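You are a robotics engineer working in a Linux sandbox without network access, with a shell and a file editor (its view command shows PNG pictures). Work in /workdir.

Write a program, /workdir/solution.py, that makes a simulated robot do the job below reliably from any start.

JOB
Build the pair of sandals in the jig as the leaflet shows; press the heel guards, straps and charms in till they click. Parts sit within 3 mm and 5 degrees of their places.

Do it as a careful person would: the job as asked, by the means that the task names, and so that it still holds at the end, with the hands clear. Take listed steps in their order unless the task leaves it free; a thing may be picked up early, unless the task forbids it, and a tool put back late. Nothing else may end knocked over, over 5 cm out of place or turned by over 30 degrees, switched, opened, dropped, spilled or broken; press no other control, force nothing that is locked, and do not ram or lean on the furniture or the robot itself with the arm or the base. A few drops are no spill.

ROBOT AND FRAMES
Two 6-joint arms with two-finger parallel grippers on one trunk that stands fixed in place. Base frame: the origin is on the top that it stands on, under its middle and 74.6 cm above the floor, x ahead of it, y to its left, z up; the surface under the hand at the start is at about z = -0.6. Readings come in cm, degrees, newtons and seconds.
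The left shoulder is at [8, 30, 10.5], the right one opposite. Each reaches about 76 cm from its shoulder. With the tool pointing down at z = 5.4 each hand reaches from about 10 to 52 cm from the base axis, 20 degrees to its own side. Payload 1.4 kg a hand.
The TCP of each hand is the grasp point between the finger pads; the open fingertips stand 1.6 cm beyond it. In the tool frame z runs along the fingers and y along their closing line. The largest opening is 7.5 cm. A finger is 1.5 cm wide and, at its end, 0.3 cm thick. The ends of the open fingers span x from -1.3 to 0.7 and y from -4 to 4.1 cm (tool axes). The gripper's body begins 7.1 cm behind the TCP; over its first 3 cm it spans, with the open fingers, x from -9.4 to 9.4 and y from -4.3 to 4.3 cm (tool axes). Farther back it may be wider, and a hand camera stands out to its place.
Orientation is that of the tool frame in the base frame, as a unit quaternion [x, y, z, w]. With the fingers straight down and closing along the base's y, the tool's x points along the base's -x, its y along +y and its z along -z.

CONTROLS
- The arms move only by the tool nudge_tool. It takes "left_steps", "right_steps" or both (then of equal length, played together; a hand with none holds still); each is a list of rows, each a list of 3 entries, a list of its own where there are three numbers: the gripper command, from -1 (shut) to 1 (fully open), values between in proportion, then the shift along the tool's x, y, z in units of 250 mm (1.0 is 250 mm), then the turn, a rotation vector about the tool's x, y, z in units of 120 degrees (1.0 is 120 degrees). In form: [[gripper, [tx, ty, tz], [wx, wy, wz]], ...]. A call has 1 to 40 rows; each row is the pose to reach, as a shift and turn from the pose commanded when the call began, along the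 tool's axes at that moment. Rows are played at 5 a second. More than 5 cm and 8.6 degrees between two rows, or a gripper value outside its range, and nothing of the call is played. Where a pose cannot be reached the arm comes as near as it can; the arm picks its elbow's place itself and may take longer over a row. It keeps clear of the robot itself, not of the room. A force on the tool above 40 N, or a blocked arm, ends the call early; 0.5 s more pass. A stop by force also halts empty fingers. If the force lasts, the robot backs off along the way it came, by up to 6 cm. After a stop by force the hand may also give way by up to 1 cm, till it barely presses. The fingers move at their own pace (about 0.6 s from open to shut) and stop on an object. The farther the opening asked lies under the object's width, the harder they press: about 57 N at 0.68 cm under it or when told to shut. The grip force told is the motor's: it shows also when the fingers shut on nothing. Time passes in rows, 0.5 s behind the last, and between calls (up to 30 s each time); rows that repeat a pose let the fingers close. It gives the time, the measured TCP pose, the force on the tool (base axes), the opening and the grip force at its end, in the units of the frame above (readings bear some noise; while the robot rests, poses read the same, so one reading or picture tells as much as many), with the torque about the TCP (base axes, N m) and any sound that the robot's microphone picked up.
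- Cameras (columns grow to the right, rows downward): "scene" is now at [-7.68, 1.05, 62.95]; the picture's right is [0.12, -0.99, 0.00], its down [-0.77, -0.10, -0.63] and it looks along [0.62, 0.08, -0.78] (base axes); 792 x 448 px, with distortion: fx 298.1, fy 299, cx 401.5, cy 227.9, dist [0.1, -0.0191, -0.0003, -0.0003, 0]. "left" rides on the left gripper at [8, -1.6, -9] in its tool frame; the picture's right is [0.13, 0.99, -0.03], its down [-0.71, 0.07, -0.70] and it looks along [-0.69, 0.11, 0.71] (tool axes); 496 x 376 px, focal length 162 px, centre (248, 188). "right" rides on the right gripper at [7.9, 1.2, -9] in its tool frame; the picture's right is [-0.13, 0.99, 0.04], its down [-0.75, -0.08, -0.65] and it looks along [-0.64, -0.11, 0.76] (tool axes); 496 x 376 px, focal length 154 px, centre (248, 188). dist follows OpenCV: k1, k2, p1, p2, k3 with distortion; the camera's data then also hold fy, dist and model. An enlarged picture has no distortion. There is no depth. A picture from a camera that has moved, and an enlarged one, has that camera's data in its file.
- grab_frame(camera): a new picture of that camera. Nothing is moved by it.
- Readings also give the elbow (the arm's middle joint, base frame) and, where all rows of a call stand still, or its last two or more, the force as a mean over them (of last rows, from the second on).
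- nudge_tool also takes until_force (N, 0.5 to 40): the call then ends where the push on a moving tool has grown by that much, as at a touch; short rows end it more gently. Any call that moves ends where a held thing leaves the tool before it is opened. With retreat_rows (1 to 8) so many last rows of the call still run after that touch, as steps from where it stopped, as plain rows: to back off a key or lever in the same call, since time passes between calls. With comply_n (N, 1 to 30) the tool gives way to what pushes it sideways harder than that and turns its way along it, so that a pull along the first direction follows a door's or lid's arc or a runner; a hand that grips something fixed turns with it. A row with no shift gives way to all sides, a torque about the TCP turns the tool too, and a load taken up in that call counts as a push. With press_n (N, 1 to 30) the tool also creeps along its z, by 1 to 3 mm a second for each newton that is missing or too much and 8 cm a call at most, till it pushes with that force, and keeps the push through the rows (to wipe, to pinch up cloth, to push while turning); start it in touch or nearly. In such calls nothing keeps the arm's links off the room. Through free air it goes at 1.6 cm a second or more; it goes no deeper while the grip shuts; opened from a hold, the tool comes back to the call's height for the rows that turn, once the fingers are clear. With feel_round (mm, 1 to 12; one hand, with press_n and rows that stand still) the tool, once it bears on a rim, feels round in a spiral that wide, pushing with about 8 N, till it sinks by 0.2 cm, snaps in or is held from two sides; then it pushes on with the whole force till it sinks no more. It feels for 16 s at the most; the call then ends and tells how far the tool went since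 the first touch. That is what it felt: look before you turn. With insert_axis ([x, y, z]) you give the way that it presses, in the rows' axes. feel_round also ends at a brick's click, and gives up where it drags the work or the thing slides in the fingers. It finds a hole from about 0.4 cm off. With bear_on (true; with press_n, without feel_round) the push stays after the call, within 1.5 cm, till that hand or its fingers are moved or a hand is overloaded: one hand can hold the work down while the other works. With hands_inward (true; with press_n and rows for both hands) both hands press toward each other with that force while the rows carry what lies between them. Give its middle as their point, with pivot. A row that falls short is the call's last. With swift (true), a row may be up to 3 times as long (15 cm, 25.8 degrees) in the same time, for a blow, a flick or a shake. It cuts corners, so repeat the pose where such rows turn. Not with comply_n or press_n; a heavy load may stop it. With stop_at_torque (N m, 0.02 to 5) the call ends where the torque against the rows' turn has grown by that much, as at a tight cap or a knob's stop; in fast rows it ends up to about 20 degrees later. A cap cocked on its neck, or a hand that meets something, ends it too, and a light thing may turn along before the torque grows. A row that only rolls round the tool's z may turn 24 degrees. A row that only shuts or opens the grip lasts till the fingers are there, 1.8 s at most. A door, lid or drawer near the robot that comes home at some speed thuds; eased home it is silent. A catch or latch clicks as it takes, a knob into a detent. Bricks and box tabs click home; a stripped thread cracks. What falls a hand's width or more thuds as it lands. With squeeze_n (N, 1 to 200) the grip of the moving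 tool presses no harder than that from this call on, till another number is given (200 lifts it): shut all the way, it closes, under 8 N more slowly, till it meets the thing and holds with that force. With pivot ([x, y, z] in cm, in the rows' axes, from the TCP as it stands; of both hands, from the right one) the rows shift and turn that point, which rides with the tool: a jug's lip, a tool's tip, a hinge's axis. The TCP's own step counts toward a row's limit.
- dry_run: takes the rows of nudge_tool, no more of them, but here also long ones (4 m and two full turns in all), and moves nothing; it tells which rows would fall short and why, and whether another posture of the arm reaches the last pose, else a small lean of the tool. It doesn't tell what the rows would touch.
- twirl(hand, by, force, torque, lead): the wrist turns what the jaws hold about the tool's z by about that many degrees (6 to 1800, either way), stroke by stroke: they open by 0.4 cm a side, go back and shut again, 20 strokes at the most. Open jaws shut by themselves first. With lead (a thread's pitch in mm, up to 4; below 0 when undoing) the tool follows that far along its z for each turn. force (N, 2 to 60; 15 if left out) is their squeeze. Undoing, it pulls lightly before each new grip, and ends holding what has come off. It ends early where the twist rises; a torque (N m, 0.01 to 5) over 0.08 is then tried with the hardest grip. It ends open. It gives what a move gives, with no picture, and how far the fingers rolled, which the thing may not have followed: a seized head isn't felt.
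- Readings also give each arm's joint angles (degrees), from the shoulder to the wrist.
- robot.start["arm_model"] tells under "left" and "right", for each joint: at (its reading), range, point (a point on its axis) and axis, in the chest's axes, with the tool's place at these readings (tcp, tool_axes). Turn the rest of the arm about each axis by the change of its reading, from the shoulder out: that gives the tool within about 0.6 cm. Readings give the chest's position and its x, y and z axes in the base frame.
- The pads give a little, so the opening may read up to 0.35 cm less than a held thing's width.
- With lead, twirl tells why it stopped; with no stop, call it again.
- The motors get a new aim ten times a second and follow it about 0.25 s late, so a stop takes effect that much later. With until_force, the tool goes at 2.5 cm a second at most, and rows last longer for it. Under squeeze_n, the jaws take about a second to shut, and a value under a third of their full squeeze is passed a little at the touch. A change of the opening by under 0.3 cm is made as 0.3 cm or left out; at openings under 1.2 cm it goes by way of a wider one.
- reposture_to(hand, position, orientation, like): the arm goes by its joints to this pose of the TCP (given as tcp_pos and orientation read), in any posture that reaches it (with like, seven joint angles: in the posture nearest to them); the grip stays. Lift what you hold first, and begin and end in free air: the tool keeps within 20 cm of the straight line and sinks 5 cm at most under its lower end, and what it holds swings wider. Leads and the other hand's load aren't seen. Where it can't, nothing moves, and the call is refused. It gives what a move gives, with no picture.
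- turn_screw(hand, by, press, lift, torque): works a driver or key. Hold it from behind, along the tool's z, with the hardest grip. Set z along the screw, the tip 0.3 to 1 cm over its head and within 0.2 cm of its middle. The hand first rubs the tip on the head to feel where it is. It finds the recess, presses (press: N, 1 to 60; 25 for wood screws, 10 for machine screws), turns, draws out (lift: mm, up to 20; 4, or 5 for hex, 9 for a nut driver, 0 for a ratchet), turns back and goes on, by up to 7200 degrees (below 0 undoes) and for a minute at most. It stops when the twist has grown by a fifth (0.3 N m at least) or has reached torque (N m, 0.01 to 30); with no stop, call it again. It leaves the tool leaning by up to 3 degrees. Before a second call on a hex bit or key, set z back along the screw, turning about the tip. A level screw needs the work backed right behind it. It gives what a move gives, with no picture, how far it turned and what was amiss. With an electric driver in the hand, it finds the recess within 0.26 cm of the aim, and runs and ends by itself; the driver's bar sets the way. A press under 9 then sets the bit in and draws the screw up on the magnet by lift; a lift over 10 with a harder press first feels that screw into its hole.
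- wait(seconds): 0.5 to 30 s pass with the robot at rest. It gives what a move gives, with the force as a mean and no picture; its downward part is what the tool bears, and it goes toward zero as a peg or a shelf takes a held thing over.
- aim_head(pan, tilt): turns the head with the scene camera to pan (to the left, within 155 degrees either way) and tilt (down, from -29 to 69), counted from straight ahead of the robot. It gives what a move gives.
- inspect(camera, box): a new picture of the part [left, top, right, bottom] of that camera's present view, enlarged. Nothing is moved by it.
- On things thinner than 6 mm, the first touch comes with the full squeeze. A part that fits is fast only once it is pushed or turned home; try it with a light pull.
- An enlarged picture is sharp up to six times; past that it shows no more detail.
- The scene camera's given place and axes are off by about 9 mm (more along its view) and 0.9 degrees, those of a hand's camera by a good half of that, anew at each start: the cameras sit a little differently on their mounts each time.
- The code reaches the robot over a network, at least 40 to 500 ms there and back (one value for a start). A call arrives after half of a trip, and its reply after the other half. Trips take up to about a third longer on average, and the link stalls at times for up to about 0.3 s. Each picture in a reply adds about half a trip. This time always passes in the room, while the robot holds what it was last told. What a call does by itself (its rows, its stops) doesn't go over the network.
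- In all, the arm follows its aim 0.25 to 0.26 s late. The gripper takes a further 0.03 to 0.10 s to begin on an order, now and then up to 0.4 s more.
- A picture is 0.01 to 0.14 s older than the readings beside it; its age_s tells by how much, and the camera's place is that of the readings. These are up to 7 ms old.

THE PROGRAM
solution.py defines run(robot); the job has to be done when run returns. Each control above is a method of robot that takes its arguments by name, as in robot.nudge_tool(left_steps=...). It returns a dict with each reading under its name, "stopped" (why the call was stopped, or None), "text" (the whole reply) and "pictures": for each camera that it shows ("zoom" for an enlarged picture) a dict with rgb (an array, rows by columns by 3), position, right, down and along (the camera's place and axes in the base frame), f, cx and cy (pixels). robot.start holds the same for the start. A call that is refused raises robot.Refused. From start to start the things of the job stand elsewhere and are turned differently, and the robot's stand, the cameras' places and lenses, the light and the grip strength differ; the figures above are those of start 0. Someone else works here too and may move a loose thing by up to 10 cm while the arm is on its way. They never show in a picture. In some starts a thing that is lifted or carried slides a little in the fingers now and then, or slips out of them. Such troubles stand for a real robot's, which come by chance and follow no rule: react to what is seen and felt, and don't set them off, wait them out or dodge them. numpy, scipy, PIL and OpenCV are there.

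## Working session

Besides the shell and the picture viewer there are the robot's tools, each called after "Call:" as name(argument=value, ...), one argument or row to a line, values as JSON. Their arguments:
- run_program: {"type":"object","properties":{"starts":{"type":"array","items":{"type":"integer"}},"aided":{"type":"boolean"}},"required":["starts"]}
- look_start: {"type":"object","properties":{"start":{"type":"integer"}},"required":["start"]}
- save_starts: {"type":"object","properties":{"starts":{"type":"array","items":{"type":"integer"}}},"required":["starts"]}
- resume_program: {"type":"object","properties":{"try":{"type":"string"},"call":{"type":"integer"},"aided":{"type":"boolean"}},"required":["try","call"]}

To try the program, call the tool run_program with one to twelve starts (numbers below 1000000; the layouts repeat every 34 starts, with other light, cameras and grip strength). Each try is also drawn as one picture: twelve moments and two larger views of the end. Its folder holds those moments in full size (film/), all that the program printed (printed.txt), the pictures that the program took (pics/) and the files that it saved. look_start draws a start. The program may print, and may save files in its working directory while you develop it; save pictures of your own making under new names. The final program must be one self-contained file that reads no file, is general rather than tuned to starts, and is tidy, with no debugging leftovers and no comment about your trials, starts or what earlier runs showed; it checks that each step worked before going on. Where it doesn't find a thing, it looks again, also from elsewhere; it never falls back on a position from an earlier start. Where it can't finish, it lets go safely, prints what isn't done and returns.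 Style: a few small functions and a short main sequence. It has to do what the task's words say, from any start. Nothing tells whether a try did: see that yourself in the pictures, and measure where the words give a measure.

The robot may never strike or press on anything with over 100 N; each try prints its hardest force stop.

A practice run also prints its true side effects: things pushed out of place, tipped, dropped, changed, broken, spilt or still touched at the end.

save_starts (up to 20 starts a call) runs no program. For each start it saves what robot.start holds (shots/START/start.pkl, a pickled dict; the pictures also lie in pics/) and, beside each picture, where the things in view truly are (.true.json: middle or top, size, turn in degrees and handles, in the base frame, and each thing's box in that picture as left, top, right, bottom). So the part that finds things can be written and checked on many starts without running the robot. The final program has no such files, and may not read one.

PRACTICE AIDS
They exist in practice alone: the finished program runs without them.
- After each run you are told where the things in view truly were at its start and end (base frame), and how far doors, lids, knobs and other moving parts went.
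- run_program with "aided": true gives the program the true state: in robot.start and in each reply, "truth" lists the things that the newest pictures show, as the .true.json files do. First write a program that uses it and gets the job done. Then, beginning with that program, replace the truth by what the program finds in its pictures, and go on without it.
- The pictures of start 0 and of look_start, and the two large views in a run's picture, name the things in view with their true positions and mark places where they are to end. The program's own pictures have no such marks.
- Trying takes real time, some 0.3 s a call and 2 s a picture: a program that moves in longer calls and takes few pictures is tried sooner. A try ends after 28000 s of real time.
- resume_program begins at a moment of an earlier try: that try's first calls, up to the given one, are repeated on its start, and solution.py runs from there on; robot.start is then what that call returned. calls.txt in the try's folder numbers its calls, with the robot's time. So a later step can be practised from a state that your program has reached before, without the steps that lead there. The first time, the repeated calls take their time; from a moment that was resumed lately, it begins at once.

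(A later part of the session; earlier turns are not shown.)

```bash
cd /workdir && cat src/4_*.py src/6_*.py
```

```text
# ------------------------------------------------------------------ the arms

LINKS = [('z', (0, 0, 0)), ('y', (2, 0, 0)), ('y', (0, 0, 26.4)), ('y', (-6, 0, 24.5)), ('x', (0, 0, 7.4)), ('z', (0, 0, 0))]
TOOL = pose((4.4, 0, 16.63))
LIMITS = np.array([(-145, 145), (-88, 118), (24, 175), (-88, 88), (-88, 88), (-118, 118)])
FRICTION = np.array([.25, .7, -.55, .55, .55, .4])  # how far each joint trails its command, signed for dithering
STIFFNESS = np.array([2.44, 2.44, 2.44, .305, .305, .305])  # N cm per square degree
WIDEST, TIP = 7.5, 1.6
# A finger's cross-sections: z, back and front x, inner and outer y
FINGER = np.array([(TIP, -.5, .65, .005, .2), (-1.1, -3, .65, .08, .68), (-3, -5, .65, .2, 1.5), (-5.1, -9.5, .65, .28, 2.55)])


def chain(q):
    """Frames of the six joints and of the tool, in the arm's own frame."""
    frames = [np.eye(4)]
    for j, (axis, offset) in enumerate(LINKS):
        frames.append(frames[-1] @ pose(offset) @ turn(axis, q[..., j]))
    return np.stack(frames[1:] + [frames[-1] @ TOOL], -3)


def forward(q):
    return chain(q)[..., -1, :, :]


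def inverse(T):
    """Joint angles for tool poses in the arm's own frame; NaN where out of reach."""
    wrist = (T @ inv(TOOL))[..., :3, 3]
    q1 = np.arctan2(wrist[..., 1], wrist[..., 0])
    R = turn('z', -np.degrees(q1)) @ T
    pitch = (np.arctan2(R[..., 0, 2], R[..., 2, 2]) + np.pi / 4) % (2 * np.pi) - np.pi / 4
    x, z = norm(wrist[..., :2], axis=-1) - 2 - 7.4 * np.sin(pitch), wrist[..., 2] - 7.4 * np.cos(pitch)
    upper, fore = 26.4, np.hypot(6, 24.5)
    cos = (x * x + z * z - upper ** 2 - fore ** 2) / (2 * upper * fore)
    bend = np.arccos(np.where(abs(cos) < 1, cos, np.nan))
    q2 = np.arctan2(x, z) - np.arctan2(fore * np.sin(bend), upper + fore * np.cos(bend))
    q3 = bend + np.arctan2(6, 24.5)
    q5, q6 = -np.arcsin(np.clip(R[..., 1, 2], -1, 1)), np.arctan2(R[..., 1, 0], R[..., 1, 1])
    return np.degrees(np.stack([q1, q2, q3, pitch - q2 - q3, q5, q6], -1))


def leeway(q):
    """Degrees to the nearest joint limit; those of a nearly straight elbow add little reach and count less."""
    return np.nan_to_num(np.minimum((q - LIMITS[:, 0]) / (1, 1, 3, 1, 1, 1), LIMITS[:, 1] - q).min(-1), nan=-99)


def jacobian(q):
    """How the tool shifts and turns with each joint."""
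    places = forward(q + np.r_[np.zeros((1, 6)), .01 * np.eye(6)])
    return gap(places[0], places[1:]).T / .01


def gravity_loads(q):
    """Rough moments of the arm's weight about its joints."""
    frames = chain(q)
    places, axes = frames[..., :6, :3, 3], np.stack([frames[..., j, :3, 'xyz'.index(a)] for j, (a, _) in enumerate(LINKS)], -2)
    masses = np.array([0, .6, 1.1, .75, .65, .8])
    centres = np.concatenate([places[..., :5, :], move(frames[..., 5, :, :], [(0, 0, 8.8)])], -2)
    levers = np.einsum('jk,...kx->...jx', np.triu(np.ones((6, 6))) * masses, centres) - masses[::-1].cumsum()[::-1, None] * places
    return (np.cross(levers, (0, 0, -.1)) * axes).sum(-1)


def finger_rings(width, side):
    return [np.array([(x, side * (y + width / 2), z) for x, y in ((back, inner), (front, inner), (front, outer), (back, outer))])
            for z, back, front, inner, outer in FINGER]


def finger_triangles(width):
    return np.vstack([loft(*finger_rings(width, side)) for side in (-1, 1)])


def finger_points(width):
    """Points on both fingers, for one opening or many."""
    points = []
    for z in TIP - np.array([0, .25, .5, .8, 1.2, 1.8, 2.7, 3.6, 4.6, 5.7, 6.8]):
        back, front, inner, outer = (np.interp(-z, -FINGER[:, 0], column) for column in FINGER.T[1:])
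        points += itertools.product(np.linspace(back, front, 5), (-outer, -inner, inner, outer), [z])
    return points + np.sign(points) * (0, .5, 0) * np.asarray(width)[..., None, None]


class Arm:
    """One arm: what its motors read (`read`), where its joints truly are (`q`), and its moves."""

    # Calibration terms: base pose, camera mount, joint offsets, and the joints' sag and play under load
    USUAL = np.array([[0] * 6, [0] * 6, [0] * 6, [.02, .04, .02, .2, .22, .2], [.14, .33, .15, .1, .11, .14]])
    SPREAD = np.array([[1.5, 1.5, 1.5, 1, 1.5, 2], [.45, .45, .8, .5, .5, .5], [1e-3, 1, 1.5, 2, 2, 2],
                       [.01, .02, .06, .15, .15, .1], [.05, .12, .05, .08, .05, .05]])

    def __init__(self, robot, side, stand):
        self.robot, self.side, self.stand, self.other = robot, side, stand, None
        self.mounting = pose((6, 30 if side == 'left' else -30, 10.5))
        self.picture = robot.start['pictures'][side]
        self.given_base, self.given_mount = stand @ self.mounting, inv(self.tool_reading(robot.start)) @ inv(self.mounting) @ camera_pose(self.picture)
        self.sightings, self.touches, self.bias, self.opening, self.white = [], [], np.zeros(6), WIDEST, np.full(3, 150.)
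        self.load, self.grasp, self.span, self.clicked, self.barred = None, None, None, False, []
        self.use(self.USUAL)
        self.take_readings(robot.start)
        self.synchronise()
        self.home = self.q

    def use(self, terms):
        self.terms, self.base = terms, nudged(self.given_base, terms[0])
        self.mount = self.given_mount @ nudged(np.eye(4), terms[1])

    def errors(self, read, drive=0.):
        loads = gravity_loads(read) - np.degrees(STIFFNESS) / 100 * drive
        return self.terms[2] + self.terms[3] * loads + self.terms[4] * np.tanh(loads / (.27, .2, .35, .08, .14, .18))

    def tool_reading(self, reply):
        R = Rotation.from_quat(reply[self.side + '_orientation']).as_matrix()
        return inv(self.mounting) @ pose(reply[self.side + '_tcp_pos'], R)

    def take_readings(self, reply):
        """Blends the joint readings with the tool's finer position reading."""
        a, sign = reply[self.side + '_joint angles'], -1 if self.side == 'left' else 1
        read = np.array([sign * a[0], a[1], a[3], a[4], sign * (a[5] - 90), sign * a[6]])
        slopes, miss = jacobian(read), gap(forward(read), self.tool_reading(reply))
        trust = slopes.T / np.array([.015, .015, .015, .08, .08, .08]) ** 2
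        self.read = read + np.linalg.solve(np.eye(6) / .04 ** 2 + trust @ slopes, trust @ miss)
        self.reply, self.width = reply, reply[self.side + '_grip_width']

    def synchronise(self):
        """Commands the present pose outright, so that the next rows start from a known command."""
        self.command = self.read
        for back in (0, .5, 2):
            target = self.read.clip(LIMITS[:, 0] + back, LIMITS[:, 1] - back) - (0, 0, back, 0, 0, 0)
            T = self.mounting @ forward(target)
            try:
                self.take_readings(self.robot.reposture_to(
                    hand=self.side, position=T[:3, 3].tolist(), like=self.reply[self.side + '_joint angles'],
                    orientation=Rotation.from_matrix(T[:3, :3]).as_quat().tolist()))
            except self.robot.Refused:
                continue
            self.command = target
            return

    @property
    def q(self):
        return self.read + self.errors(self.read, self.command - self.read)

    @property
    def tool(self):
        return self.place(self.q)

    def place(self, q):
        return self.base @ forward(q)

    def joints(self, T):
        return inverse(inv(self.base) @ T)

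    def leeway(self, q):
        return leeway(q - self.terms[2])

    def calibrate(self):
        """Fits the arm's errors to all sightings and touches of the jig."""
        read, drive, seen = (np.array(column) for column in zip(*self.sightings))

        def misses(x):
            self.use(x.reshape(5, 6) * self.SPREAD + self.USUAL)
            placed = self.place(read + self.errors(read, drive)) @ self.mount @ seen
            felt = [move(self.place(at + self.errors(at, push)), finger_points(0))[:, 2].min() - JIG_TOP for at, push in self.touches]
            return np.r_[(gap(np.eye(4), placed) / [.05, .05, .05, .12, .12, .12]).ravel(), np.array(felt) / .015, x]
        best = least_squares(misses, ((self.terms - self.USUAL) / self.SPREAD).ravel(), loss='soft_l1', f_scale=2.5, max_nfev=20)
        misses(best.x)
        return best.fun[:6 * len(read)].reshape(-1, 6)  # DEV

    def rows(self, commands):
        steps = inv(forward(self.command)) @ forward(commands)
        return {self.side + '_steps': [[self.opening / 3.75 - 1, (s[:3, 3] / 25).tolist(), (w / 120).tolist()] for s, w in zip(steps, angles(steps))]}

    def play(self, commands, **options):
        for first in range(0, len(commands), 24):
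            part = np.array(commands[first:first + 24])
            try:
                self.take_readings(self.robot.nudge_tool(**self.rows(part), **options))
            except self.robot.Refused as refusal:
                self.synchronise()
                raise Trouble(refusal)
            self.command = part[-1]
            self.clicked |= any(sound in self.reply['text'] for sound in ('snap', 'click'))
            if self.reply['stopped'] or 'short' in self.reply['text']:
                why = self.reply['stopped'] or 'the arm fell short'
                log('STOP', self.reply['stopped'], self.reply['text'][:0], self.read, part[-1])  # DEV
                if not self.reply['stopped']:
                    self.barred.append(self.command + self.errors(self.command))
                for arm in self, self.other:  # a stop resets the commands of both
                    arm.take_readings(self.reply)
                    arm.synchronise()
                if 'squeeze_n' not in options:
                    raise Trouble(why)

    def commands(self, path):
        return path - self.errors(path - self.terms[2]) + self.bias

    def shake(self, path, strengths, extra=0., **options):
        """Follows the tool poses while all joints shake, by so many times their friction, and then stands still."""
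        q = self.joints(path)
        if self.leeway(q).min() < 0:
            raise Trouble('the %s arm cannot reach there' % self.side)
        commands = self.commands(q) + extra
        shakes = np.outer(strengths * (-1) ** np.arange(len(path)), FRICTION)
        self.play(np.vstack([commands + shakes, commands[-1:]]), **options)

    def glide(self, goal, settle=0, stride=.8, extra=0.):
        """Moves the tool straight to the goal; a fading shake of `settle` rows more takes out the joints' friction."""
        start = self.tool
        step = gap(start, goal)
        count = int(max(norm(step[:3]), norm(step[3:]) / 3) / stride) + 2
        shares = np.r_[np.linspace(0, 1, count + 1)[1:], np.ones(settle)]
        path = np.array([nudged(start, share * step) for share in shares])
        self.shake(path, np.r_[np.full(count, 2.5), np.linspace(2.8, 1, settle)], extra)

    def settle(self, goal, tolerance, points=((0, 0, TIP),)):
        """Glides to the goal till these points of the tool lie within the tolerance of their places."""
        for tried in range(4):
            if tried == 2 and (abs(self.joints(goal) - self.q) > .4 + abs(FRICTION)).any():
                self.synchronise()
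            self.glide(goal, 10)
            self.bias = (self.bias + .25 * (self.joints(goal) - self.q).clip(-.4, .4)).clip(-.35, .35)
            miss = norm((move(self.tool, points) - move(goal, points)) * (1, 1, .6), axis=1).max()
            log('  settle', miss, gap(goal, self.tool))  # DEV
            if miss < tolerance:
                break

    def rise(self, height):
        """Goes straight up, as far as the arm can."""
        goals = pose(np.outer(np.linspace(height, .2, 8), (0, 0, 1))) @ self.tool
        self.glide(goals[np.argmax(self.leeway(self.joints(goals)) > 1)], 1, .5)

    def give(self, T, point):
        """How far the joints give for each newton with which a point that rides with the tool presses down."""
        force, lever = -self.base[2, :3], self.base[:3, :3].T @ (point - T[:3, 3])
        return jacobian(self.joints(T)).T @ np.r_[force, np.radians(np.cross(lever, force))] / STIFFNESS

    def stir(self, T, point, reach, twist):
        """Presses lightly with the point while the tool circles round the pose and turns to and fro."""
        phase = np.linspace(0, 1, 22)
        size, way = abs(np.sin(np.pi * phase)) ** .5, np.exp(4j * np.pi * phase)
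        steps = np.c_[reach * way.real, reach * way.imag, np.zeros((22, 3)), twist * np.sin(6 * np.pi * phase)] * size[:, None]
        self.shake(np.array([nudged(T, step) for step in steps]), np.full(22, 2.8), 3 * self.give(T, point))

    def push(self, T, point, forces):
        """Presses straight down with the point, with these forces one after the other."""
        self.shake(np.array([T] * len(forces)), np.full(len(forces), 2.), np.outer(forces, self.give(T, point)))

    def touch_down(self, T, level):
        """Lowers the fingers from the pose till they touch a surface near this level. Returns the surface's height."""
        T = lift(level - .2 - move(T, finger_points(self.width))[:, 2].min()) @ T
        self.glide(T, 2, .4)
        self.push(T, move(T, (0, 0, TIP)), np.array([1, 2, 3, 3, 3, 3]))
        return move(self.tool, finger_points(self.width))[:, 2].min()

    def grip(self, opening, squeeze=200):
        self.opening = np.clip(opening, 0, WIDEST)
        self.play([self.command] * 3, squeeze_n=squeeze)

    def view(self, point, size):
        """An enlarged picture of the ball of this size around the point."""
        camera = self.tool @ self.mount
        reply = self.robot.inspect(camera=self.side, box=zoom_box(View(self.picture, camera), point, size, 31))
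        LAST[:] = reply, self  # DEV
        return View(reply['pictures']['zoom'], camera, self.white)


# ------------------------------------------------------------------ keeping clear

def box(low, high, step):
    """Points on a box's faces."""
    sides = [np.linspace(a, b, int((b - a) / step) + 2) for a, b in zip(low, high)]
    grid = np.stack(np.meshgrid(*sides), -1).reshape(-1, 3)
    return grid[((grid == low) | (grid == high)).any(1)]


BODY = np.vstack([box((-9.4, -4.6, -11), (1.5, 4.6, -7.1), 1.6), box((1.5, -3.3, -11), (9.6, 3.3, -7.3), 1.6),
                  box((-8.5, -4, -20), (0, 4, -11), 3)])
BODY_CORNERS = np.vstack([box((-9.4, -4.6, -11), (9.6, 4.6, -7.1), 6), box((-8.5, -4, -20), (0, 4, -19), 9)])
HAND_BALLS = np.array([(-3.8, 0, -6.1), (4, 0, -10)])
BASE_PLATE = rounded(8.6, 21.7, .2)


def bones(arm, q):
    """Points along the arm's links, from the shoulder to the hand."""
    frames = arm.base @ chain(q)
    local = {1: [(0, 0, 0), (0, 0, 9), (0, 0, 18)], 2: [(0, 0, 0), (-6, 0, 3), (-6, 0, 10), (-6, 0, 17)], 3: [(0, 0, 0)], 5: [(0, 0, 0)]}
    return np.concatenate([move(frames[..., j, :, :], points) for j, points in local.items()], -2)


class Room:
    """The height of all that stands on the table, widened for fingers, hands and links."""
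    chart = Chart((-72, -60), (72, 48), .2)

    def __init__(self, heights):
        self.fine = cv2.dilate(heights, cv2.getStructuringElement(cv2.MORPH_CROSS, (3, 3)))
        self.wide = cv2.dilate(heights, cv2.getStructuringElement(cv2.MORPH_ELLIPSE, (9, 9)))
        self.vast = cv2.dilate(heights, np.ones((51, 51), 'uint8'))

    def headroom(self, heights, points):
        return (points[..., 2] - self.chart.lookup(heights, points)).min(-1)

    def in_sight(self, eye, point):
        """Whether nothing but the point's close surroundings hides it."""
        ray = point + unit(eye - point)[..., None, :] * np.arange(1.5, 12, .4)[:, None]
        return self.headroom(self.fine, ray) > 0


def stamp(heights, mesh, T):
    """Raises the height map by a shape."""
    triangles = move(T, mesh.tri)
    triangles = triangles[np.cross(triangles[:, 1] - triangles[:, 0], triangles[:, 2] - triangles[:, 0])[:, 2] > 1e-5]
    low = np.maximum(Room.chart.cells(triangles.min((0, 1))).astype(int) - 1, 0)
    area = heights[low[1]:low[1] + int(5 * mesh.size) + 4, low[0]:low[0] + int(5 * mesh.size) + 4]
    layer, tops = np.zeros_like(area), triangles[..., 2].max(1)
    for k in np.argsort(tops) if area.size else []:
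        Room.chart.paint(layer, triangles[k, :, :2] - low * Room.chart.step, tops[k])
    for floor in mesh.floors:
        Room.chart.paint(layer, move(T, floor)[:, :2] - low * Room.chart.step, move(T, floor)[:, 2].max())
    np.maximum(area, layer, out=area)


def bare_table(stand):
    """Height map of the walls, the jig with its bolts and the arms' base plates."""
    x, y, _ = np.moveaxis(Room.chart.points(), -1, 0)
    heights = np.where((x < TABLE[0, 0] - 4) | (y > TABLE[1, 1]), 99, 0).astype('f')
    for outline, height in [(PLATE, JIG_TOP), *((pocket, POCKET_FLOOR) for pocket in POCKETS)]:
        Room.chart.paint(heights, outline, height)
    for side, bolt in zip((-1, 1), BOLTS):
        Room.chart.paint(heights, circle(.6, 12, bolt[:2]), .65)
        Room.chart.paint(heights, move(stand, ring(BASE_PLATE + (6, 30 * side), 0)), 1.3)
    Room.chart.paint(heights, move(stand, ring(circle(6), 0)), 3)
    return heights


def distance(a, b):
    """The least distance between two sets of points."""
    return norm(a[..., None, :] - b[..., None, :, :], axis=-1).min((-1, -2))


def shoulder_gap(T, arm, q, body=7.3, camera=2.2):
    """How far a hand at T, taken as a ball for its body and one for its camera, keeps from an arm's foot and shoulder."""
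    foot = move(arm.base, [(0, 0, -8), (0, 0, -4.2), (0, 5.5, -10), (0, -5.5, -10)])
    upper_arm = move(arm.base @ chain(q)[..., 1, :, :], np.outer((0, 4, 8, 12), (0, 0, 1)))
    balls = (move(T, [(-3.8, 0, -6.1)]), body), (move(T, [(7.9, 1.3, -10.2), (7.9, -1.3, -10.2)]), camera)
    return np.min([distance(centres, post) - radius - 4.2 for centres, radius in balls for post in (foot, upper_arm)], 0)


def arm_is_clear(arm, q, room, margin=.7):
    """Whether the links clear the room, and the arm clears the trunk, the other arm and its own shoulder."""
    other, T, read = arm.other, arm.place(q), q - arm.terms[2]
    links, hand = bones(arm, q), move(T, BODY_CORNERS)
    trunk = move(arm.stand, np.linspace((0, 0, 0), (-7, 0, 60), 13))
    other_hand = move(other.place(other.home), HAND_BALLS)
    others = np.vstack([bones(other, other.home), trunk, other_hand])
    wrist = move(inv(arm.base), links[..., -1:, :])[..., 0, :2]
    plate = norm((abs(move(inv(arm.base @ lift(-10.5)), hand)) - (4.5, 11, 1.5)).clip(0), axis=-1).min(-1)
    spare = [arm.leeway(q) - 1, norm(wrist, axis=-1) - 5.5, plate - 1.5, room.headroom(room.vast, links[..., 1:, :]) - 4,
             distance(links, others) - 11.5, distance(hand, others[2:]) - 6.5, distance(move(T, HAND_BALLS), other_hand) - 16.5,
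             shoulder_gap(T, other, other.home) - .3, shoulder_gap(T, arm, q, 6.4, 3.4), shoulder_gap(arm.place(read), arm, read)]
    return np.min(spare + [abs(q - barred).max(-1) - 6 for barred in arm.barred], 0) > margin


def joint_path(postures, stride):
    """Postures from the first through all others, so spaced that the tool moves at most `stride` cm between them."""
    path = [postures[:1]]
    for a, b in zip(postures, postures[1:]):
        T = forward(np.linspace(a, b, 21))
        fastest = max(norm(gap(T[:-1], T[1:]).reshape(-1, 2, 3) / [[1], [1.8]], axis=2).max(), abs(b - a).max() / 50)
        path.append(np.linspace(a, b, int(np.ceil(20 * fastest / stride)) + 1)[1:])
    return np.vstack(path)


def detours(start, goal):
    """Postures by which a route might lead, the shortest ways first."""
    def vias(q):
        tucked = [np.array([q[0], *middle, 0, q[5]]) for middle in ((-10, 110, 75), (-15, 85, 80))]
        return [[q - (0, back, 0, 0, 0, 0)] for back in (0, 5, 10, 16, 24)] + [[t] for t in tucked] + [[q - (0, 6, 0, 0, 0, 0), t] for t in tucked]
    ways = [np.array([start, *a, *b[::-1], goal]) for a in vias(start) for b in vias(goal)]
    yield from sorted(ways, key=lambda way: norm(np.diff(way, axis=0) * (1, 1, .8, .5, .4, .3), axis=1).sum())
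    for _ in range(150):
        yield np.array([start, *(np.array([start, goal]) + RANDOM.normal((0, -10, 0, -5, 0, 0), 14, (2, 6))), goal])


def plan_route(arm, goal, room, load=np.zeros((0, 3))):
    """A joint path on which the hand and its load gain height quickly and pass well over everything."""
    points = np.vstack([BODY, finger_points(max(arm.width, arm.opening))[::3], load])
    for way in detours(arm.q, goal):
        path = joint_path(way, 1.2)
        T = arm.place(path)
        travelled = np.r_[0, norm(np.diff(T[:, :2, 3], axis=0), axis=1).cumsum()]
        free = room.headroom(room.wide, move(T, points))
        needed = np.minimum(2.5, np.minimum(free[0] + .4 * travelled, free[-1] + .4 * (travelled[-1] - travelled)))
        clear = arm_is_clear(arm, path, room, 0)
        if (free > np.minimum(needed, 2.8) - .3).all() and clear[clear.argmax():].all() and clear[:8].any():
            return way
    raise Trouble('no clear way for the %s arm' % arm.side)


def travel(arm, goal, room, load=np.zeros((0, 3))):
    way = plan_route(arm, goal, room, load)
    path = joint_path(np.vstack([arm.command, arm.commands(way[1:])]), 3.2 if len(load) else 4.3)
    arm.play(np.vstack([path[1:], path[-1:]]))


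def park(arm, room, swing=50, bow=-30):
    """Raises the arm out of the other one's way, swung outward and bowed forward by as nearly these angles as it can."""
    wanted = swing if arm.side == 'left' else -swing, bow
    for turned, shoulder in sorted(itertools.product(range(-60, 61, 10), range(-30, 21, 10)), key=lambda way: abs(np.subtract(way, wanted)) @ (3, 1)):
        q = np.array([turned, shoulder, 55 - .8 * shoulder, 75, 0, 0])
        if arm_is_clear(arm, q, room) and room.headroom(room.wide, move(arm.place(q), np.vstack([BODY, (0, 0, TIP)]))) > 2:
            arm.home = q
            return travel(arm, q, room) if abs(arm.q - q).max() > 5 else None
    raise Trouble('no room to park the %s arm' % arm.side)


def natural(arm, point, lean, twist):
    """Tool orientations at a point: leaning outward from the arm's base, and twisted about the tool's axis."""
    radial = point - arm.base[:3, 3]
    return turn('z', np.degrees(np.arctan2(radial[1], radial[0]))) @ turn('y', 180. - lean) @ turn('z', twist)


def viewpoints(arm, point, size, room):
    """Postures from which the hand's camera sees the point well, with their costs."""
    spots = np.array([(1.5, 0, 7), (3, 0, 10), (-3, 0, 9), (-6, 0, 14)]) * (1, 1, 1 + size / 50)
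    lean, twist, spot = (a.ravel() for a in np.meshgrid(np.arange(-30, 46, 15.), np.arange(-90, 91, 30.), np.arange(4)))
    R = natural(arm, point, lean, twist)
    T = pose(point - (R[:, :3, :3] @ spots[spot, :, None])[..., 0], R)
    q = arm.joints(T)
    good = arm.leeway(q) > 3
    T, q, cost = T[good], q[good], (np.maximum(lean, -3 * lean) / 20 + abs(twist) / 90 + spot)[good]
    good = arm_is_clear(arm, q, room) & (room.headroom(room.wide, move(T, np.vstack([BODY, finger_points(WIDEST)]))) > 1.5)
    return q[good], (cost + 4 * ~room.in_sight((T @ arm.mount)[:, :3, 3], point))[good]
```

```bash
cd /workdir && cat src/5_*.py
```

```text
# ------------------------------------------------------------------ maps of the table

TABLE = np.array([(-60, -43), (60, 37)])  # its corners; walls stand at its left and far edges


class Chart:
    """A regular grid over part of the table; rows run along y."""

    def __init__(self, low, high, step):
        self.low, self.step = np.asarray(low, float), step
        self.shape = tuple(np.round((np.asarray(high) - low) / step).astype(int)[::-1] + 1)

    def cells(self, points):
        return (np.asarray(points)[..., :2] - self.low) / self.step

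    def points(self, height=0.):
        y, x = np.indices(self.shape, 'f')
        return np.dstack([x * self.step + self.low[0], y * self.step + self.low[1], np.full_like(x, height)])

    def lookup(self, image, points):
        x, y = np.moveaxis(np.nan_to_num(self.cells(points)).round().astype(int), -1, 0)
        return image[y.clip(0, self.shape[0] - 1), x.clip(0, self.shape[1] - 1)]

    def paint(self, image, outline, value):
        cv2.fillPoly(image, [np.round(self.cells(outline) * 16).astype('int32')], float(value), shift=4)


def stitch(tiles, focal=1200):
    """One large picture from enlarged ones that share their camera."""
    corners = np.array([(np.array([(0, 0), t['rgb'].shape[1::-1]]) - (t['cx'], t['cy'])) * focal / t['f'] for t in tiles])
    low = corners.min((0, 1))
    size = (corners.max((0, 1)) - low).astype(int).tolist()
    rgb = np.zeros((*size[::-1], 3), 'uint8')
    for tile, (first, _) in zip(tiles, corners):
        zoom = focal / tile['f']
        cv2.warpAffine(tile['rgb'], np.c_[zoom * np.eye(2), first - low + (zoom - 1) / 2], size, rgb, borderMode=cv2.BORDER_TRANSPARENT)
    return dict(tiles[0], rgb=rgb, f=focal, cx=-low[0], cy=-low[1])


def from_above(view, chart, height):
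    """What the view shows on the level plane at this height, and where it shows anything."""
    pixels = view.project(chart.points(height)).astype('f')
    image = cv2.remap(view.rgb, pixels, None, cv2.INTER_LINEAR)
    return image.astype('f'), view.shows(pixels) & image.any(-1)


def match_outlines(view, chart, height, outlines, turns):
    """For each cell: how well level outlines at this height, centred there, lie on edges, and at which turn."""
    image, shown = from_above(view, chart, height)
    field = edge_field(cv2.GaussianBlur(image, (0, 0), .6)) * ndimage.binary_erosion(shown, iterations=3)
    shape = [fft.next_fast_len(n + int(16 / chart.step)) for n in chart.shape]
    spectrum = fft.fft2(ndimage.gaussian_filter(field, .8).astype('F'), shape)
    corners = [o @ (1, 1j) for o in outlines]
    sides = [(a, b - a, int(abs(b - a) / chart.step * 2) + 1) for c in corners for a, b in zip(c, np.roll(c, -1))]
    samples = np.concatenate([a + span * (np.arange(n) + .5) / n for a, span, n in sides]) / chart.step
    normals = np.concatenate([np.full(n, -span ** 2 / abs(span) / n) for _, span, n in sides])
    best, best_turn = np.full(chart.shape, -1, 'f'), np.zeros(chart.shape, 'f')
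    for angle in turns:
        way, template = np.exp(1j * np.radians(angle)), np.zeros(shape, 'F')
        at = samples * way
        np.add.at(template, (at.imag.round().astype(int), at.real.round().astype(int)), normals * way ** 2 / abs(normals).sum())
        score = fft.ifft2(spectrum * fft.fft2(template).conj()).real[:chart.shape[0], :chart.shape[1]]
        best_turn[score > best] = angle
        best = np.maximum(best, score)
    return best, best_turn


def peaks(chart, height, score, turns, count, apart):
    """The best matches that lie this far apart, as (score, pose)."""
    score, found = score.copy(), []
    for _ in range(count):
        y, x = np.unravel_index(score.argmax(), score.shape)
        found.append((score[y, x], pose((*(chart.low + chart.step * np.array([x, y])), height)) @ turn('z', turns[y, x])))
        cv2.circle(score, (int(x), int(y)), int(apart / chart.step), -1, -1)
    return found


def find_jig(view):
    """The jig's pose in the frame that the view's camera is given in."""
    chart = Chart((10, -50), (66, 50), .35)
    fits = match_outlines(view, chart, .5, [PLATE, *POCKETS], np.arange(-150, -29, 3))
    score, T = peaks(chart, .5 - JIG_TOP, *fits, 1, 1)[0]
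    return T, score


PLAN = Chart(*TABLE, .16)


def silhouette(view, points, height=.6):
    """Mask, on the plan of the table at this height, of what these points' hull hides in the view."""
    eye = view.T[:3, 3]
    flat = eye + (points - eye) * (eye[2] - height) / np.maximum(eye[2] - points[:, 2:], 1)
    mask = np.zeros(PLAN.shape, 'uint8')
    PLAN.paint(mask, cv2.convexHull(flat[:, :2].astype('f'))[:, 0], 1)
    return cv2.dilate(mask, np.ones((5, 5), 'uint8')) > 0


def not_table(balanced, shown):
    """Mask of the plan's cells that do not have the table's colour."""
    soft = cv2.GaussianBlur(balanced, (0, 0), 1.2)
    colour, level = chroma(soft), soft.mean(-1)
    sample = shown & (abs(colour) > .07) & (level > .5)
    if not sample.any():
        return sample
    usual = np.median(colour.real[sample]) + 1j * np.median(colour.imag[sample])
    plain = (abs(colour - usual) < .05 + .2 * abs(usual)) & (level > .4 * np.median(level[sample]))
    return ndimage.binary_opening(shown & ~plain, iterations=2)


def thick_parts(mask, radius):
    """The portion of a mask on the plan that discs of this radius can cover."""
    core = ndimage.distance_transform_edt(mask) * PLAN.step > radius
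    return ndimage.distance_transform_edt(~core) * PLAN.step < radius + .5 if core.any() else core


def likely_spots(part, balanced, allowed):
    """Points on the plan where a patch of the part's size and colour shows."""
    shade, sigma = tint(balanced, part.colour), part.mesh.size / 5 / PLAN.step
    if part.colour == 'white':
        field = edge_field(150 * cv2.GaussianBlur(balanced, (0, 0), .6)) * allowed
        busy = ndimage.gaussian_filter(abs(field), sigma) - abs(ndimage.gaussian_filter(field, sigma))
        likeness = 3 * busy * cv2.GaussianBlur(shade * allowed, (0, 0), sigma / 2)
    else:
        likeness = cv2.GaussianBlur(shade * allowed, (0, 0), sigma) - .8 * cv2.blur(shade, (int(7 * sigma),) * 2) * (part.kind != 'rack')
    spots = peaks(PLAN, .6, likeness, 0 * likeness, 8, part.mesh.size / 2)
    return [T[:3, 3] for score, T in spots if score > max(.05, .3 * spots[0][0])]


def outline_poses(part, view, allowed):
    """For each good match of a long flat part's outline: both ways round that it may lie."""
    top, bottom = part.mesh.hull[:, 2].max(), part.mesh.hull[:, 2].min()
    chart = Chart(*TABLE, .3)
    score, turns = match_outlines(view, chart, top - bottom, part.outlines, np.arange(0, 360, 5))
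    spots = peaks(chart, -bottom, score * PLAN.lookup(allowed, chart.points()), turns, 6, 5)
    return [T @ turn('z', [-2, 0, 2, 178, 180, 182]) for _, T in spots]


def lowered(mesh, T, eye, support):
    """The pose, slid along the line of sight till the shape rests on the support's height."""
    sight = unit(move(T, mesh.middle) - eye)
    steps = np.arange(-6, 6, .02)[:, None] * sight
    clearance = move(T, mesh.hull)[:, 2].min() + steps[:, 2] - Room.chart.lookup(support, move(T, mesh.middle) + steps)
    return pose(steps[np.argmax(clearance <= 0)]) @ T if clearance.min() <= 0 else T


def matches(part, view, pose_sets, support, reach):
    """Score and pose of the best fit from each set of poses."""
    def plausible(T):
        middle = move(T, part.mesh.middle)
        return view.shows(view.project(middle)) and part.may_be_at(middle)
    found = []
    for poses in pose_sets:
        if plausible(poses[0]):
            close = view.cropped(move(poses[0], part.mesh.middle), 1.7 * part.mesh.size + 1)
            poses = np.array([lowered(part.mesh, T, view.T[:3, 3], support) for T in poses])
            raised = move(poses[0], part.mesh.hull)[:, 2].min() > .5
            found.append(best_pose(part, poses, close, reach, (.5, .5, .5, 8, 8, 10) if raised and part.outlines else (.5, .5, .1, 2, 2, 10), 2))
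    return [(score, T) for score, T, _ in found if score > .24 and plausible(T)]


def best_assignment(group, options, least):
    """One pose or None for each of these like parts, no two in the same place."""
    def worth(choice):
        places = [move(T, part.mesh.middle) for part, (_, T) in zip(group, choice) if T is not None]
        apart = all(norm(a - b) > 2.5 for a, b in itertools.combinations(places, 2))
        return sum(score for score, _ in choice) * apart
    return [T for _, T in max(itertools.product(*(found + [(least, None)] for found in options)), key=worth)]


def find_parts(view, wanted, known, ground, covered, least=.4, region=True):
    """Looks for the wanted parts, the large ones first. Returns the mask of other things on the table."""
    image, shown = from_above(view, PLAN, .6)
    balanced, heights, known = image / view.white.astype('f'), ground.copy(), list(known)
    shapes = [silhouette(view, move(thing.T, thing.mesh.hull)) for thing in known]
    foreign = not_table(balanced, shown) & ~covered
    for thing in known:
        stamp(heights, thing.mesh, thing.T)

    def kin(part):
        return -round(part.mesh.size), part.kind, part.colour

    def clutter():
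        return ndimage.binary_fill_holes(foreign & ~np.any(shapes, 0))
    for _, group in itertools.groupby(sorted(wanted, key=kin), kin):
        group = list(group)
        part = group[0]
        allowed = shown & region & ~thick_parts(clutter(), 2.4 if part.mesh.size < 5 else 6)
        allowed &= ~np.any([shape & (thing.colour == part.colour) for thing, shape in zip(known, shapes)], 0)
        options = [[] for _ in group]
        if part.outlines:
            sets, allowed = outline_poses(part, view, allowed & ~shapes[0]), allowed & shapes[0]
            options = [matches(one, view, sets, 0 * heights, .5) for one in group]
        if not part.outlines or any(one.carried for one in group):
            spots = likely_spots(part, balanced, allowed & ~(covered & (part.colour in ('white', 'dark'))))
            sets, support = [part.poses_at(spot, 8 + 30 / part.mesh.size) for spot in spots], heights * (part.kind != 'rack')
            options = [found + matches(one, view, sets, support, .3 * part.mesh.size) for one, found in zip(group, options)]
        log('options', part.name, [[round(float(s), 2) for s, _ in o] for o in options])  # DEV
        for one, found, T in zip(group, options, best_assignment(group, options, least)):
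            one.T, one.seen_closely = T, False
            one.hints += [(score, move(other, one.mesh.middle) * (1, 1, 0)) for score, other in found]
            if T is not None:
                known.append(one)
                shapes.append(silhouette(view, move(T, one.mesh.hull)))
                stamp(heights, one.mesh, T)
    fringe = ndimage.distance_transform_edt(~covered) * PLAN.step < 2.2
    return clutter() & ~fringe, fringe | ~shown


def clutter_heights(clutter, unseen):
    """Guesses the height of unknown things from their breadth. Tall ones stand at the back, where the leaflet leans."""
    inner = np.pad(clutter[6:-6, 6:-6], 6)
    labels, count = ndimage.label(ndimage.binary_opening(inner, iterations=3))
    radii = PLAN.step * np.array([0, *ndimage.maximum(ndimage.distance_transform_edt(labels), labels, np.arange(count) + 1)])
    areas, y = (np.bincount(labels.ravel()) * PLAN.step ** 2 * (radii > 0))[labels], PLAN.points()[..., 1]
    leaflet, tall = (areas > 400) & (y > 10), (radii[labels] > 2.2) & (y > 10)
    partly_seen = ndimage.binary_dilation((areas > 5) & (y > 24) & ~tall, iterations=12)  # a box may have the table's colour
    heights = np.where(tall | partly_seen, 13, np.minimum(1.5 * radii, 3.9)[labels])
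    slope = 2 + 1.3 * PLAN.step * np.maximum.accumulate(leaflet).cumsum(0)
    hidden_back = np.interp(y, (17.7, 33), (8, 26), left=0) * unseen
    return PLAN.lookup(np.maximum(np.where(slope > 2, slope, heights), hidden_back).astype('f'), Room.chart.points())
```

```bash
cd /workdir && cat src/7_*.py; cat build.sh S R; cat solution.py
```

```text
# ------------------------------------------------------------------ getting to know the work place

def pocket_white(view, jig=np.eye(4)):
    """The colour of the pockets' light grey floors."""
    spots = ring([(x * side, y) for side in (-1, 1) for x in (4, 5, 6) for y in range(-5, 6)], POCKET_FLOOR)
    pixels = view.project(move(jig, spots))
    x, y = pixels[view.shows(pixels)].round().astype(int).T
    colours = view.rgb[y, x].astype(float)
    return np.median(colours[colours.min(1) >= np.median(colours.min(1))], 0)


def sight_jig(view):
    """Where the jig seems to be, for a camera whose pose may be a few centimetres and degrees off."""
    chart = Chart((-18, -18), (18, 18), .25)
    fits = match_outlines(view, chart, .7, [PLATE, *POCKETS], np.arange(-12, 13, 2))
    guess = peaks(chart, .7 - JIG_TOP, *fits, 1, 1)[0][1]
    best = guess, 0
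    for shake in range(12):
        start = nudged(guess, RANDOM.normal(0, (.4, .4, .8, 3, 3, 1)) * (shake > 0))
        best = max(best, fit(JIG, guess, [view], (5, 5, 5, 9, 9, 9), scales=(6, 4, 3, 2, 1, 1), start=start), key=lambda f: f[1])
        if best[1] > .65:
            break
    return best


def calibrate(arm, room):
    """Shows the jig to the hand's camera from all round, and fits the arm's errors to that."""
    middle, visited, whites = np.array([0, 0, JIG_TOP]), [], []
    spots = [middle + (x, y, 0) for x, y in ((0, 0), (-4, -4), (4, -4), (4, 4), (-4, 4))]
    for _ in range(18):
        q, cost = (np.concatenate(column) for column in zip(*(viewpoints(arm, spot, 30, room) for spot in spots)))
        novelty = np.min([norm((q - v) * (2, 1, 1, 1, 1, .5), axis=1) for v in visited], 0) if visited else 0
        visited.append(q[np.argmax(novelty - 8 * cost)])
        try:
            travel(arm, visited[-1], room)
        except Trouble:
            continue
        view = arm.view(middle, 26)
        T, score = fit(JIG, np.eye(4), [view], (1, 1, 1, 3, 3, 3), scales=(4, 3, 2, 1, 1))
        if score < .65:
            T, score = sight_jig(view)
        log('jig', arm.side, score, gap(np.eye(4), T))  # DEV
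        if score > .55:
            arm.sightings.append((arm.read, arm.command - arm.read, inv(view.T) @ T))
            arm.calibrate()
            whites.append(pocket_white(view, T))
            arm.white = np.median(whites, 0)
        if len(arm.sightings) >= 10:
            log('calibrated', arm.side, arm.calibrate().std(0), arm.white)  # DEV
            return
    raise Trouble('the %s camera does not make out the jig' % arm.side)


def scene_tiles(robot, whole):
    """Enlarged pictures that together cover the table within the arms' reach."""
    pixels = whole.project(Chart((-12, -76), (76, 76), 2).points().reshape(-1, 3))
    pixels = pixels[whole.shows(pixels)]
    width, height = whole.size // 4
    for top in np.arange(pixels[:, 1].min(), pixels[:, 1].max(), height - 8).clip(0, whole.size[1] - height):
        row = pixels[abs(pixels[:, 1] - top - height / 2) < height / 2, 0]
        for left in np.linspace(row.min(), row.max() - width, int(np.ceil((np.ptp(row) - 10) / (width - 10)))).clip(0):
            reply = robot.inspect(camera='scene', box=[int(left), int(top), int(left + width), int(top + height)])
            yield reply['pictures']['zoom']


def scene_view(robot):
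    picture = robot.grab_frame(camera='scene')['pictures']['scene']
    return View(picture, camera_pose(picture))


def find_stand(robot):
    """The robot's pose in the jig's frame, roughly."""
    for pan in (0, 20, -20):
        robot.aim_head(pan=pan, tilt=60)
        T, score = find_jig(scene_view(robot))
        if score > .45:
            robot.aim_head(pan=float(.5 * np.degrees(np.arctan2(T[1, 3], T[0, 3]))), tilt=60)
            return inv(T)
    raise Trouble('the jig is not in sight')


def overview(robot, stand, earlier=None):
    """A sharp picture of the whole table. Its camera is placed by the jig, or as in an earlier one."""
    picture = stitch(list(scene_tiles(robot, scene_view(robot))))
    if earlier:
        return View(picture, *earlier)
    view = View(picture, stand @ camera_pose(picture))
    T, score = fit(JIG, np.eye(4), [view.cropped((0, 0, 0), 34)], (1.5, 1.5, 1.5, 1, 1, 3), scales=(5, 3, 2, 1, 1))
    view.T = inv(T) @ view.T
    view.white = pocket_white(view)
    log('overview', score, gap(np.eye(4), T), view.white)  # DEV
    return view


def robot_silhouette(view, arms):
    """Mask of what the robot itself covers in the view."""
    ball, stand = box((-3.2,) * 3, (3.2,) * 3, 10), arms[0].stand
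    pieces = [move(stand, np.vstack([ring(circle(5.5), 0), ring(circle(2.5, 8, (-8, 0)), 35)]))]
    for arm in arms:
        joints = np.vstack([move(arm.base, (0, 0, -7)), bones(arm, arm.q)[[0, 3, 4, 7, 8]]])
        pieces += [np.vstack([a + ball, b + ball]) for a, b in zip(joints, joints[1:])]
        pieces += [move(arm.tool, np.vstack([BODY_CORNERS, finger_points(WIDEST)])), move(arm.base, ring(BASE_PLATE, -10))]
    return np.any([silhouette(view, piece) for piece in pieces], 0)


def feel_height(arm, room):
    """Touches the jig with the shut fingers, to learn how far they stand from the camera."""
    spots = ring([(0, y) for y in range(-8, 9, 2)], JIG_TOP)
    spots = spots[Room.chart.lookup(room.wide, spots) <= JIG_TOP + .01]
    grasps = make_grasps([((0, 0, 0), 0, 0, 0), ((0, 0, 0), 90, 0, 0)], np.arange(-15., 16, 5), [(.07, 0, 0)], (0,))
    costs = workable(arm, lift(.6) @ pose(spots), grasps, np.zeros((len(spots), len(grasps.pose))), room, 1)
    if np.isfinite(costs).any():
        i, k = np.unravel_index(costs.argmin(), costs.shape)
        T, arm.opening = pose(spots[i]) @ grasps.pose[k], 0
        travel(arm, arm.joints(lift(1.5) @ T), room)
        arm.touch_down(T, JIG_TOP)
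        log('touch', arm.side, move(arm.tool, finger_points(0))[:, 2].min() - JIG_TOP, arm.terms[1, :3])  # DEV
        arm.touches.append((arm.read, arm.command - arm.read))
        arm.calibrate()
        arm.rise(2)


def hover(part, T, heights):
    """How far a part at T would float over what lies under it; below 0 if it would be sunk in that."""
    points = move(T, part.mesh.points)
    drops = points[:, 2].min() - Room.chart.lookup(heights, points)
    return drops[abs(drops).argmin()]


class Bench:
    """The two arms, and what is known of the things on the table."""

    def __init__(self, robot):
        self.robot, self.stand, self.active, self.scene_camera = robot, find_stand(robot), None, None
        self.rack, self.parts = make_parts()
        self.jig, self.ground = self.parts[0].host, bare_table(self.stand)
        self.arms = left, right = Arm(robot, 'left', self.stand), Arm(robot, 'right', self.stand)
        left.other, right.other = right, left
        self.clutter = (4.7 + 1.2 * (Room.chart.points()[..., 1] - 15).clip(0, 18)).astype('f')
        self.unseen = np.ones(PLAN.shape, bool)

    def things(self):
        return [thing for thing in (self.jig, self.rack, *self.parts) if thing.T is not None]

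    def loose(self):
        return [part for part in self.parts if part.T is not None and not part.placed and all(part is not arm.load for arm in self.arms)]

    def neighbours(self, part, reach):
        distances = {other: part.distance_to([*other.outline, other.middle]) for other in self.loose() if other is not part}
        return [other for other in sorted(distances, key=distances.get) if distances[other] < reach]

    def at_rest(self, part, T):
        """The pose, freed of small errors in tilt and height."""
        rests = np.concatenate(part.symmetry[:, :3, :3] @ np.transpose(part.rests), 1).T @ T[:3, :3].T
        middle, level = pose(move(T, part.mesh.middle)), rests[:, 2].min() < -.995
        if level:
            T = middle @ righted(rests[rests[:, 2].argmin()]) @ inv(middle) @ T
        drop = hover(part, T, self.heights(part))
        return lift(-drop * (drop < .62 * level)) @ T

    def confirm(self, part, T):
        """Takes a part's pose from a close look. What was taken for a small unknown thing there was this part."""
        part.T, part.confirmed, part.seen_closely, part.searches, part.hints = T, True, True, [], []
        if not in_its_host(part):
            part.T = self.at_rest(part, T)
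        for patch in self.unknown_things():
            self.clutter[patch & Room.chart.lookup(patch, [part.middle[:2], *part.outline]).any()] = 0

    def lying_on(self, part):
        return [other for other in self.neighbours(part, 0) if other.middle[2] > part.middle[2] + .3 and other.mesh.size < part.mesh.size]

    def in_the_way(self, part):
        """Loose parts that lie on this one or on the jig, or behind the jig where a strap would bar the way to them."""
        others = [other for other in self.loose() if other is not part]
        behind = [other for other in others if part.kind == 'strap' and other.kind == 'charm' and other.middle[1] > 9]
        return self.lying_on(part) + [other for other in others if self.jig.distance_to([other.middle]) < -.3] + behind

    def heights(self, without=None):
        heights = self.ground.copy()
        for thing in self.things()[1:]:
            if thing is not without and all(thing is not arm.load for arm in self.arms):
                stamp(heights, thing.mesh, thing.T)
        return heights

    def room(self, without=None):
        return Room(np.maximum(self.heights(without), self.clutter))

    def blockers(self, arm, thing):
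        """Triangles of all that may hide the thing from the hand's camera."""
        near = [other for other in self.things()[1:] if other is not thing and thing.distance_to([*other.outline, other.middle]) < 3]
        return np.vstack([move(arm.tool, finger_triangles(arm.width)), *(move(lift(.06) @ other.T, other.mesh.tri) for other in near)])

    def viewpoints(self, point, size, tried=()):
        """Ways to look at a point, unlike those tried, the best first: cost, line of sight, posture and arm."""
        room, options = self.room(), []
        for arm in self.arms:
            q, cost = viewpoints(arm, point, size, room)
            sight = unit((arm.place(q) @ arm.mount)[:, :3, 3] - point)
            cost += norm(point - arm.base[:3, 3]) / 12 + (arm is not self.active) + sum(5 * sight @ way for way in tried)
            options += zip(cost, sight, q, itertools.repeat(arm))
        return sorted(options, key=lambda option: option[0])

    def go(self, arm, q, opening=None):
        """Takes an arm, with what it holds, to a posture, once the other arm is out of its way."""
        room = self.room()
        park(arm.other, room)
        self.active, arm.clicked, arm.opening = arm, False, arm.opening if opening is None else opening
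        if arm.load:
            samples = arm.load.mesh.points[::len(arm.load.mesh.points) // 80]
            return travel(arm, q, room, move(inv(arm.grasp), samples))
        travel(arm, q, room)

    def survey(self, bow):
        """Looks over the table for all that has no known place. What the arms hide depends on how far they bow."""
        for arm in self.arms:
            park(arm, self.room(), 0, bow)
        view = overview(self.robot, self.stand, self.scene_camera)
        self.scene_camera = view.T, view.white
        wanted = [thing for thing in (self.rack, *self.parts) if thing.T is None]
        clutter, unseen = find_parts(view, wanted, self.things(), self.ground, robot_silhouette(view, self.arms))
        clutter = np.where(self.unseen, clutter, (clutter | unseen) & (Room.chart.lookup(self.clutter, PLAN.points()) > 0))
        self.unseen &= unseen
        self.clutter = clutter_heights(clutter, self.unseen)
        snap_plan(self, view)  # DEV
        for arm in self.arms:
            park(arm, self.room())

    def look_over(self, point):
        """Looks round a point on the table with a hand's camera, for all that has no known place."""
        for _, _, q, arm in self.viewpoints(point, 30)[:1]:
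            self.go(arm, q, WIDEST)
            view = arm.view(point, 26)
            hand = np.any([silhouette(view, move(arm.tool, np.vstack(finger_rings(WIDEST, side)))) for side in (-1, 1)], 0)
            region = (norm(PLAN.points() - point, axis=-1) < 20) & (Room.chart.lookup(self.clutter, PLAN.points()) < 4)
            find_parts(view, [part for part in self.parts if part.T is None], self.things(), self.ground, hand, .48, region)
            log(' look_over', point, [p.name for p in self.parts if p.T is None]); snap(view, self.jig, self.jig.T)  # DEV

    def unknown_things(self):
        """Masks of the low things on the table that have not been recognised."""
        labels, count = ndimage.label(self.clutter > 0)
        return [labels == k for k in range(1, count + 1) if self.clutter[labels == k].max() < 4]

    def searches(self, part):
        """Ways to look for a part: where it was last, among unknown things, where the scene camera sees badly, and everywhere."""
        first = [np.zeros(3), *move(self.stand, [(16, 40, 0), (16, -40, 0)])]
        rest = [*ring(circle(9, 4), 0), *move(self.stand, [(x, y, 0) for x in (18, 36, 54, 0) for y in range(-54, 55, 18)])]
        unknown = [Room.chart.points()[patch].mean(0) for patch in self.unknown_things() if (self.ground[patch] > 0).mean() < .3]
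        ways = [(self.look_over, part.last_places[-1:]), (part.follow_hint, [.24] * 3), (self.look_over, sorted(unknown, key=norm)[:5] + first),
                (self.survey, (-30, 20)), (part.follow_hint, [.24] * 4), (self.look_over, rest), (part.follow_hint, [.24] * 4)]
        return [(search, where) for search, wheres in ways for where in wheres]

    def find(self, part):
        """Goes on with the search for a part till there is something that may be it."""
        part.searches = part.searches or self.searches(part)
        while part.searches:
            search, where = part.searches.pop(0)
            with contextlib.suppress(Trouble):
                search(where)
            if part.T is not None:
                return
        part.wrong_places = []
        raise Trouble('the %s is not in sight' % part.name)

    def prepare(self):
        self.survey(-30)
        for arm in self.arms:
            room = self.room()
            park(arm.other, room)
            calibrate(arm, room)
            feel_height(arm, room)
            self.active, arm.stand = arm, arm.base @ inv(arm.mounting)
        self.stand = (self.arms[0].stand + self.arms[1].stand) / 2
        self.ground = bare_table(self.stand)
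        self.survey(20)
#!/bin/sh
# sandals.py = all sections; ./build.sh final -> solution.py without DEV lines
export LC_ALL=C; cd /workdir; cat src/[0-9]*.py > sandals.py
[ "$1" = final ] && grep -v '# DEV' sandals.py | sed 's/, like=None//' > solution.py
python3 -c "import sandals"
#!/bin/sh
# S last [folder call] : dev solution.py
R=None; [ -n "$2" ] && R="('$2',$3)"
printf "import sys\nsys.path.insert(0,'/workdir')\nimport devrun\ndef run(robot):devrun.go(robot,$R,$1)\n" > /workdir/solution.py
#!/usr/bin/env python3
"""R runprefix : one compact line per start"""
import sys,glob,re
for r in sorted(glob.glob('/workdir/runs/%s*'%sys.argv[1]),key=lambda r:int(r.split('start')[1])):
    out=[];
    for l in open(r+'/log.txt'):
        w=l.split()
        if len(w)<3 or not w[0].isdigit():
            if 'Error' in l:out.append(l.strip()[:90])
            continue
        k=w[2]
        if k=='==':out.append('|'+w[3][0]+(w[4] if w[4]!='heel' else 'guard')[:3]+' ')
        elif k in('aside','direct','shove','look_over','overview'):out.append({'aside':'a','direct':'D','shove':'S','look_over':'l','overview':'O'}[k])
        elif k=='depth':out.append('.')
        elif k=='misfit':out.append('m')
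        elif k=='turn_over':out.append('F')
        elif k=='TROUBLE':
            for a,b in(('not where','gone'),('missed','miss'),('has moved','moved'),('does not sit','sit'),('left the tool','drop'),('go into','entry'),('no hand','nohand'),('not in its seat','seat'),('clear way','way'),('fell short','short'),('cannot reach','reach'),('in sight','unseen'),('force','FORCE'),('',' '.join(w[3:])[-50:])):
                if a in l:out.append('<%s@%s>'%(b,w[0]));break
        elif k in('GAVE','CRASH'):out.append(' %s@%s '%(k,w[0]))
        n=w[0]
    print(r.split('start')[-1],n,re.sub(r'l{5,}',lambda m:'l%d'%len(m[0]),re.sub(r'\|\w+ a?D\.{1,2}m{1,2}(?=\||$)','|',''.join(out))))
import sys
sys.path.insert(0,'/workdir')
import devrun
def run(robot):devrun.go(robot,None,18)
```

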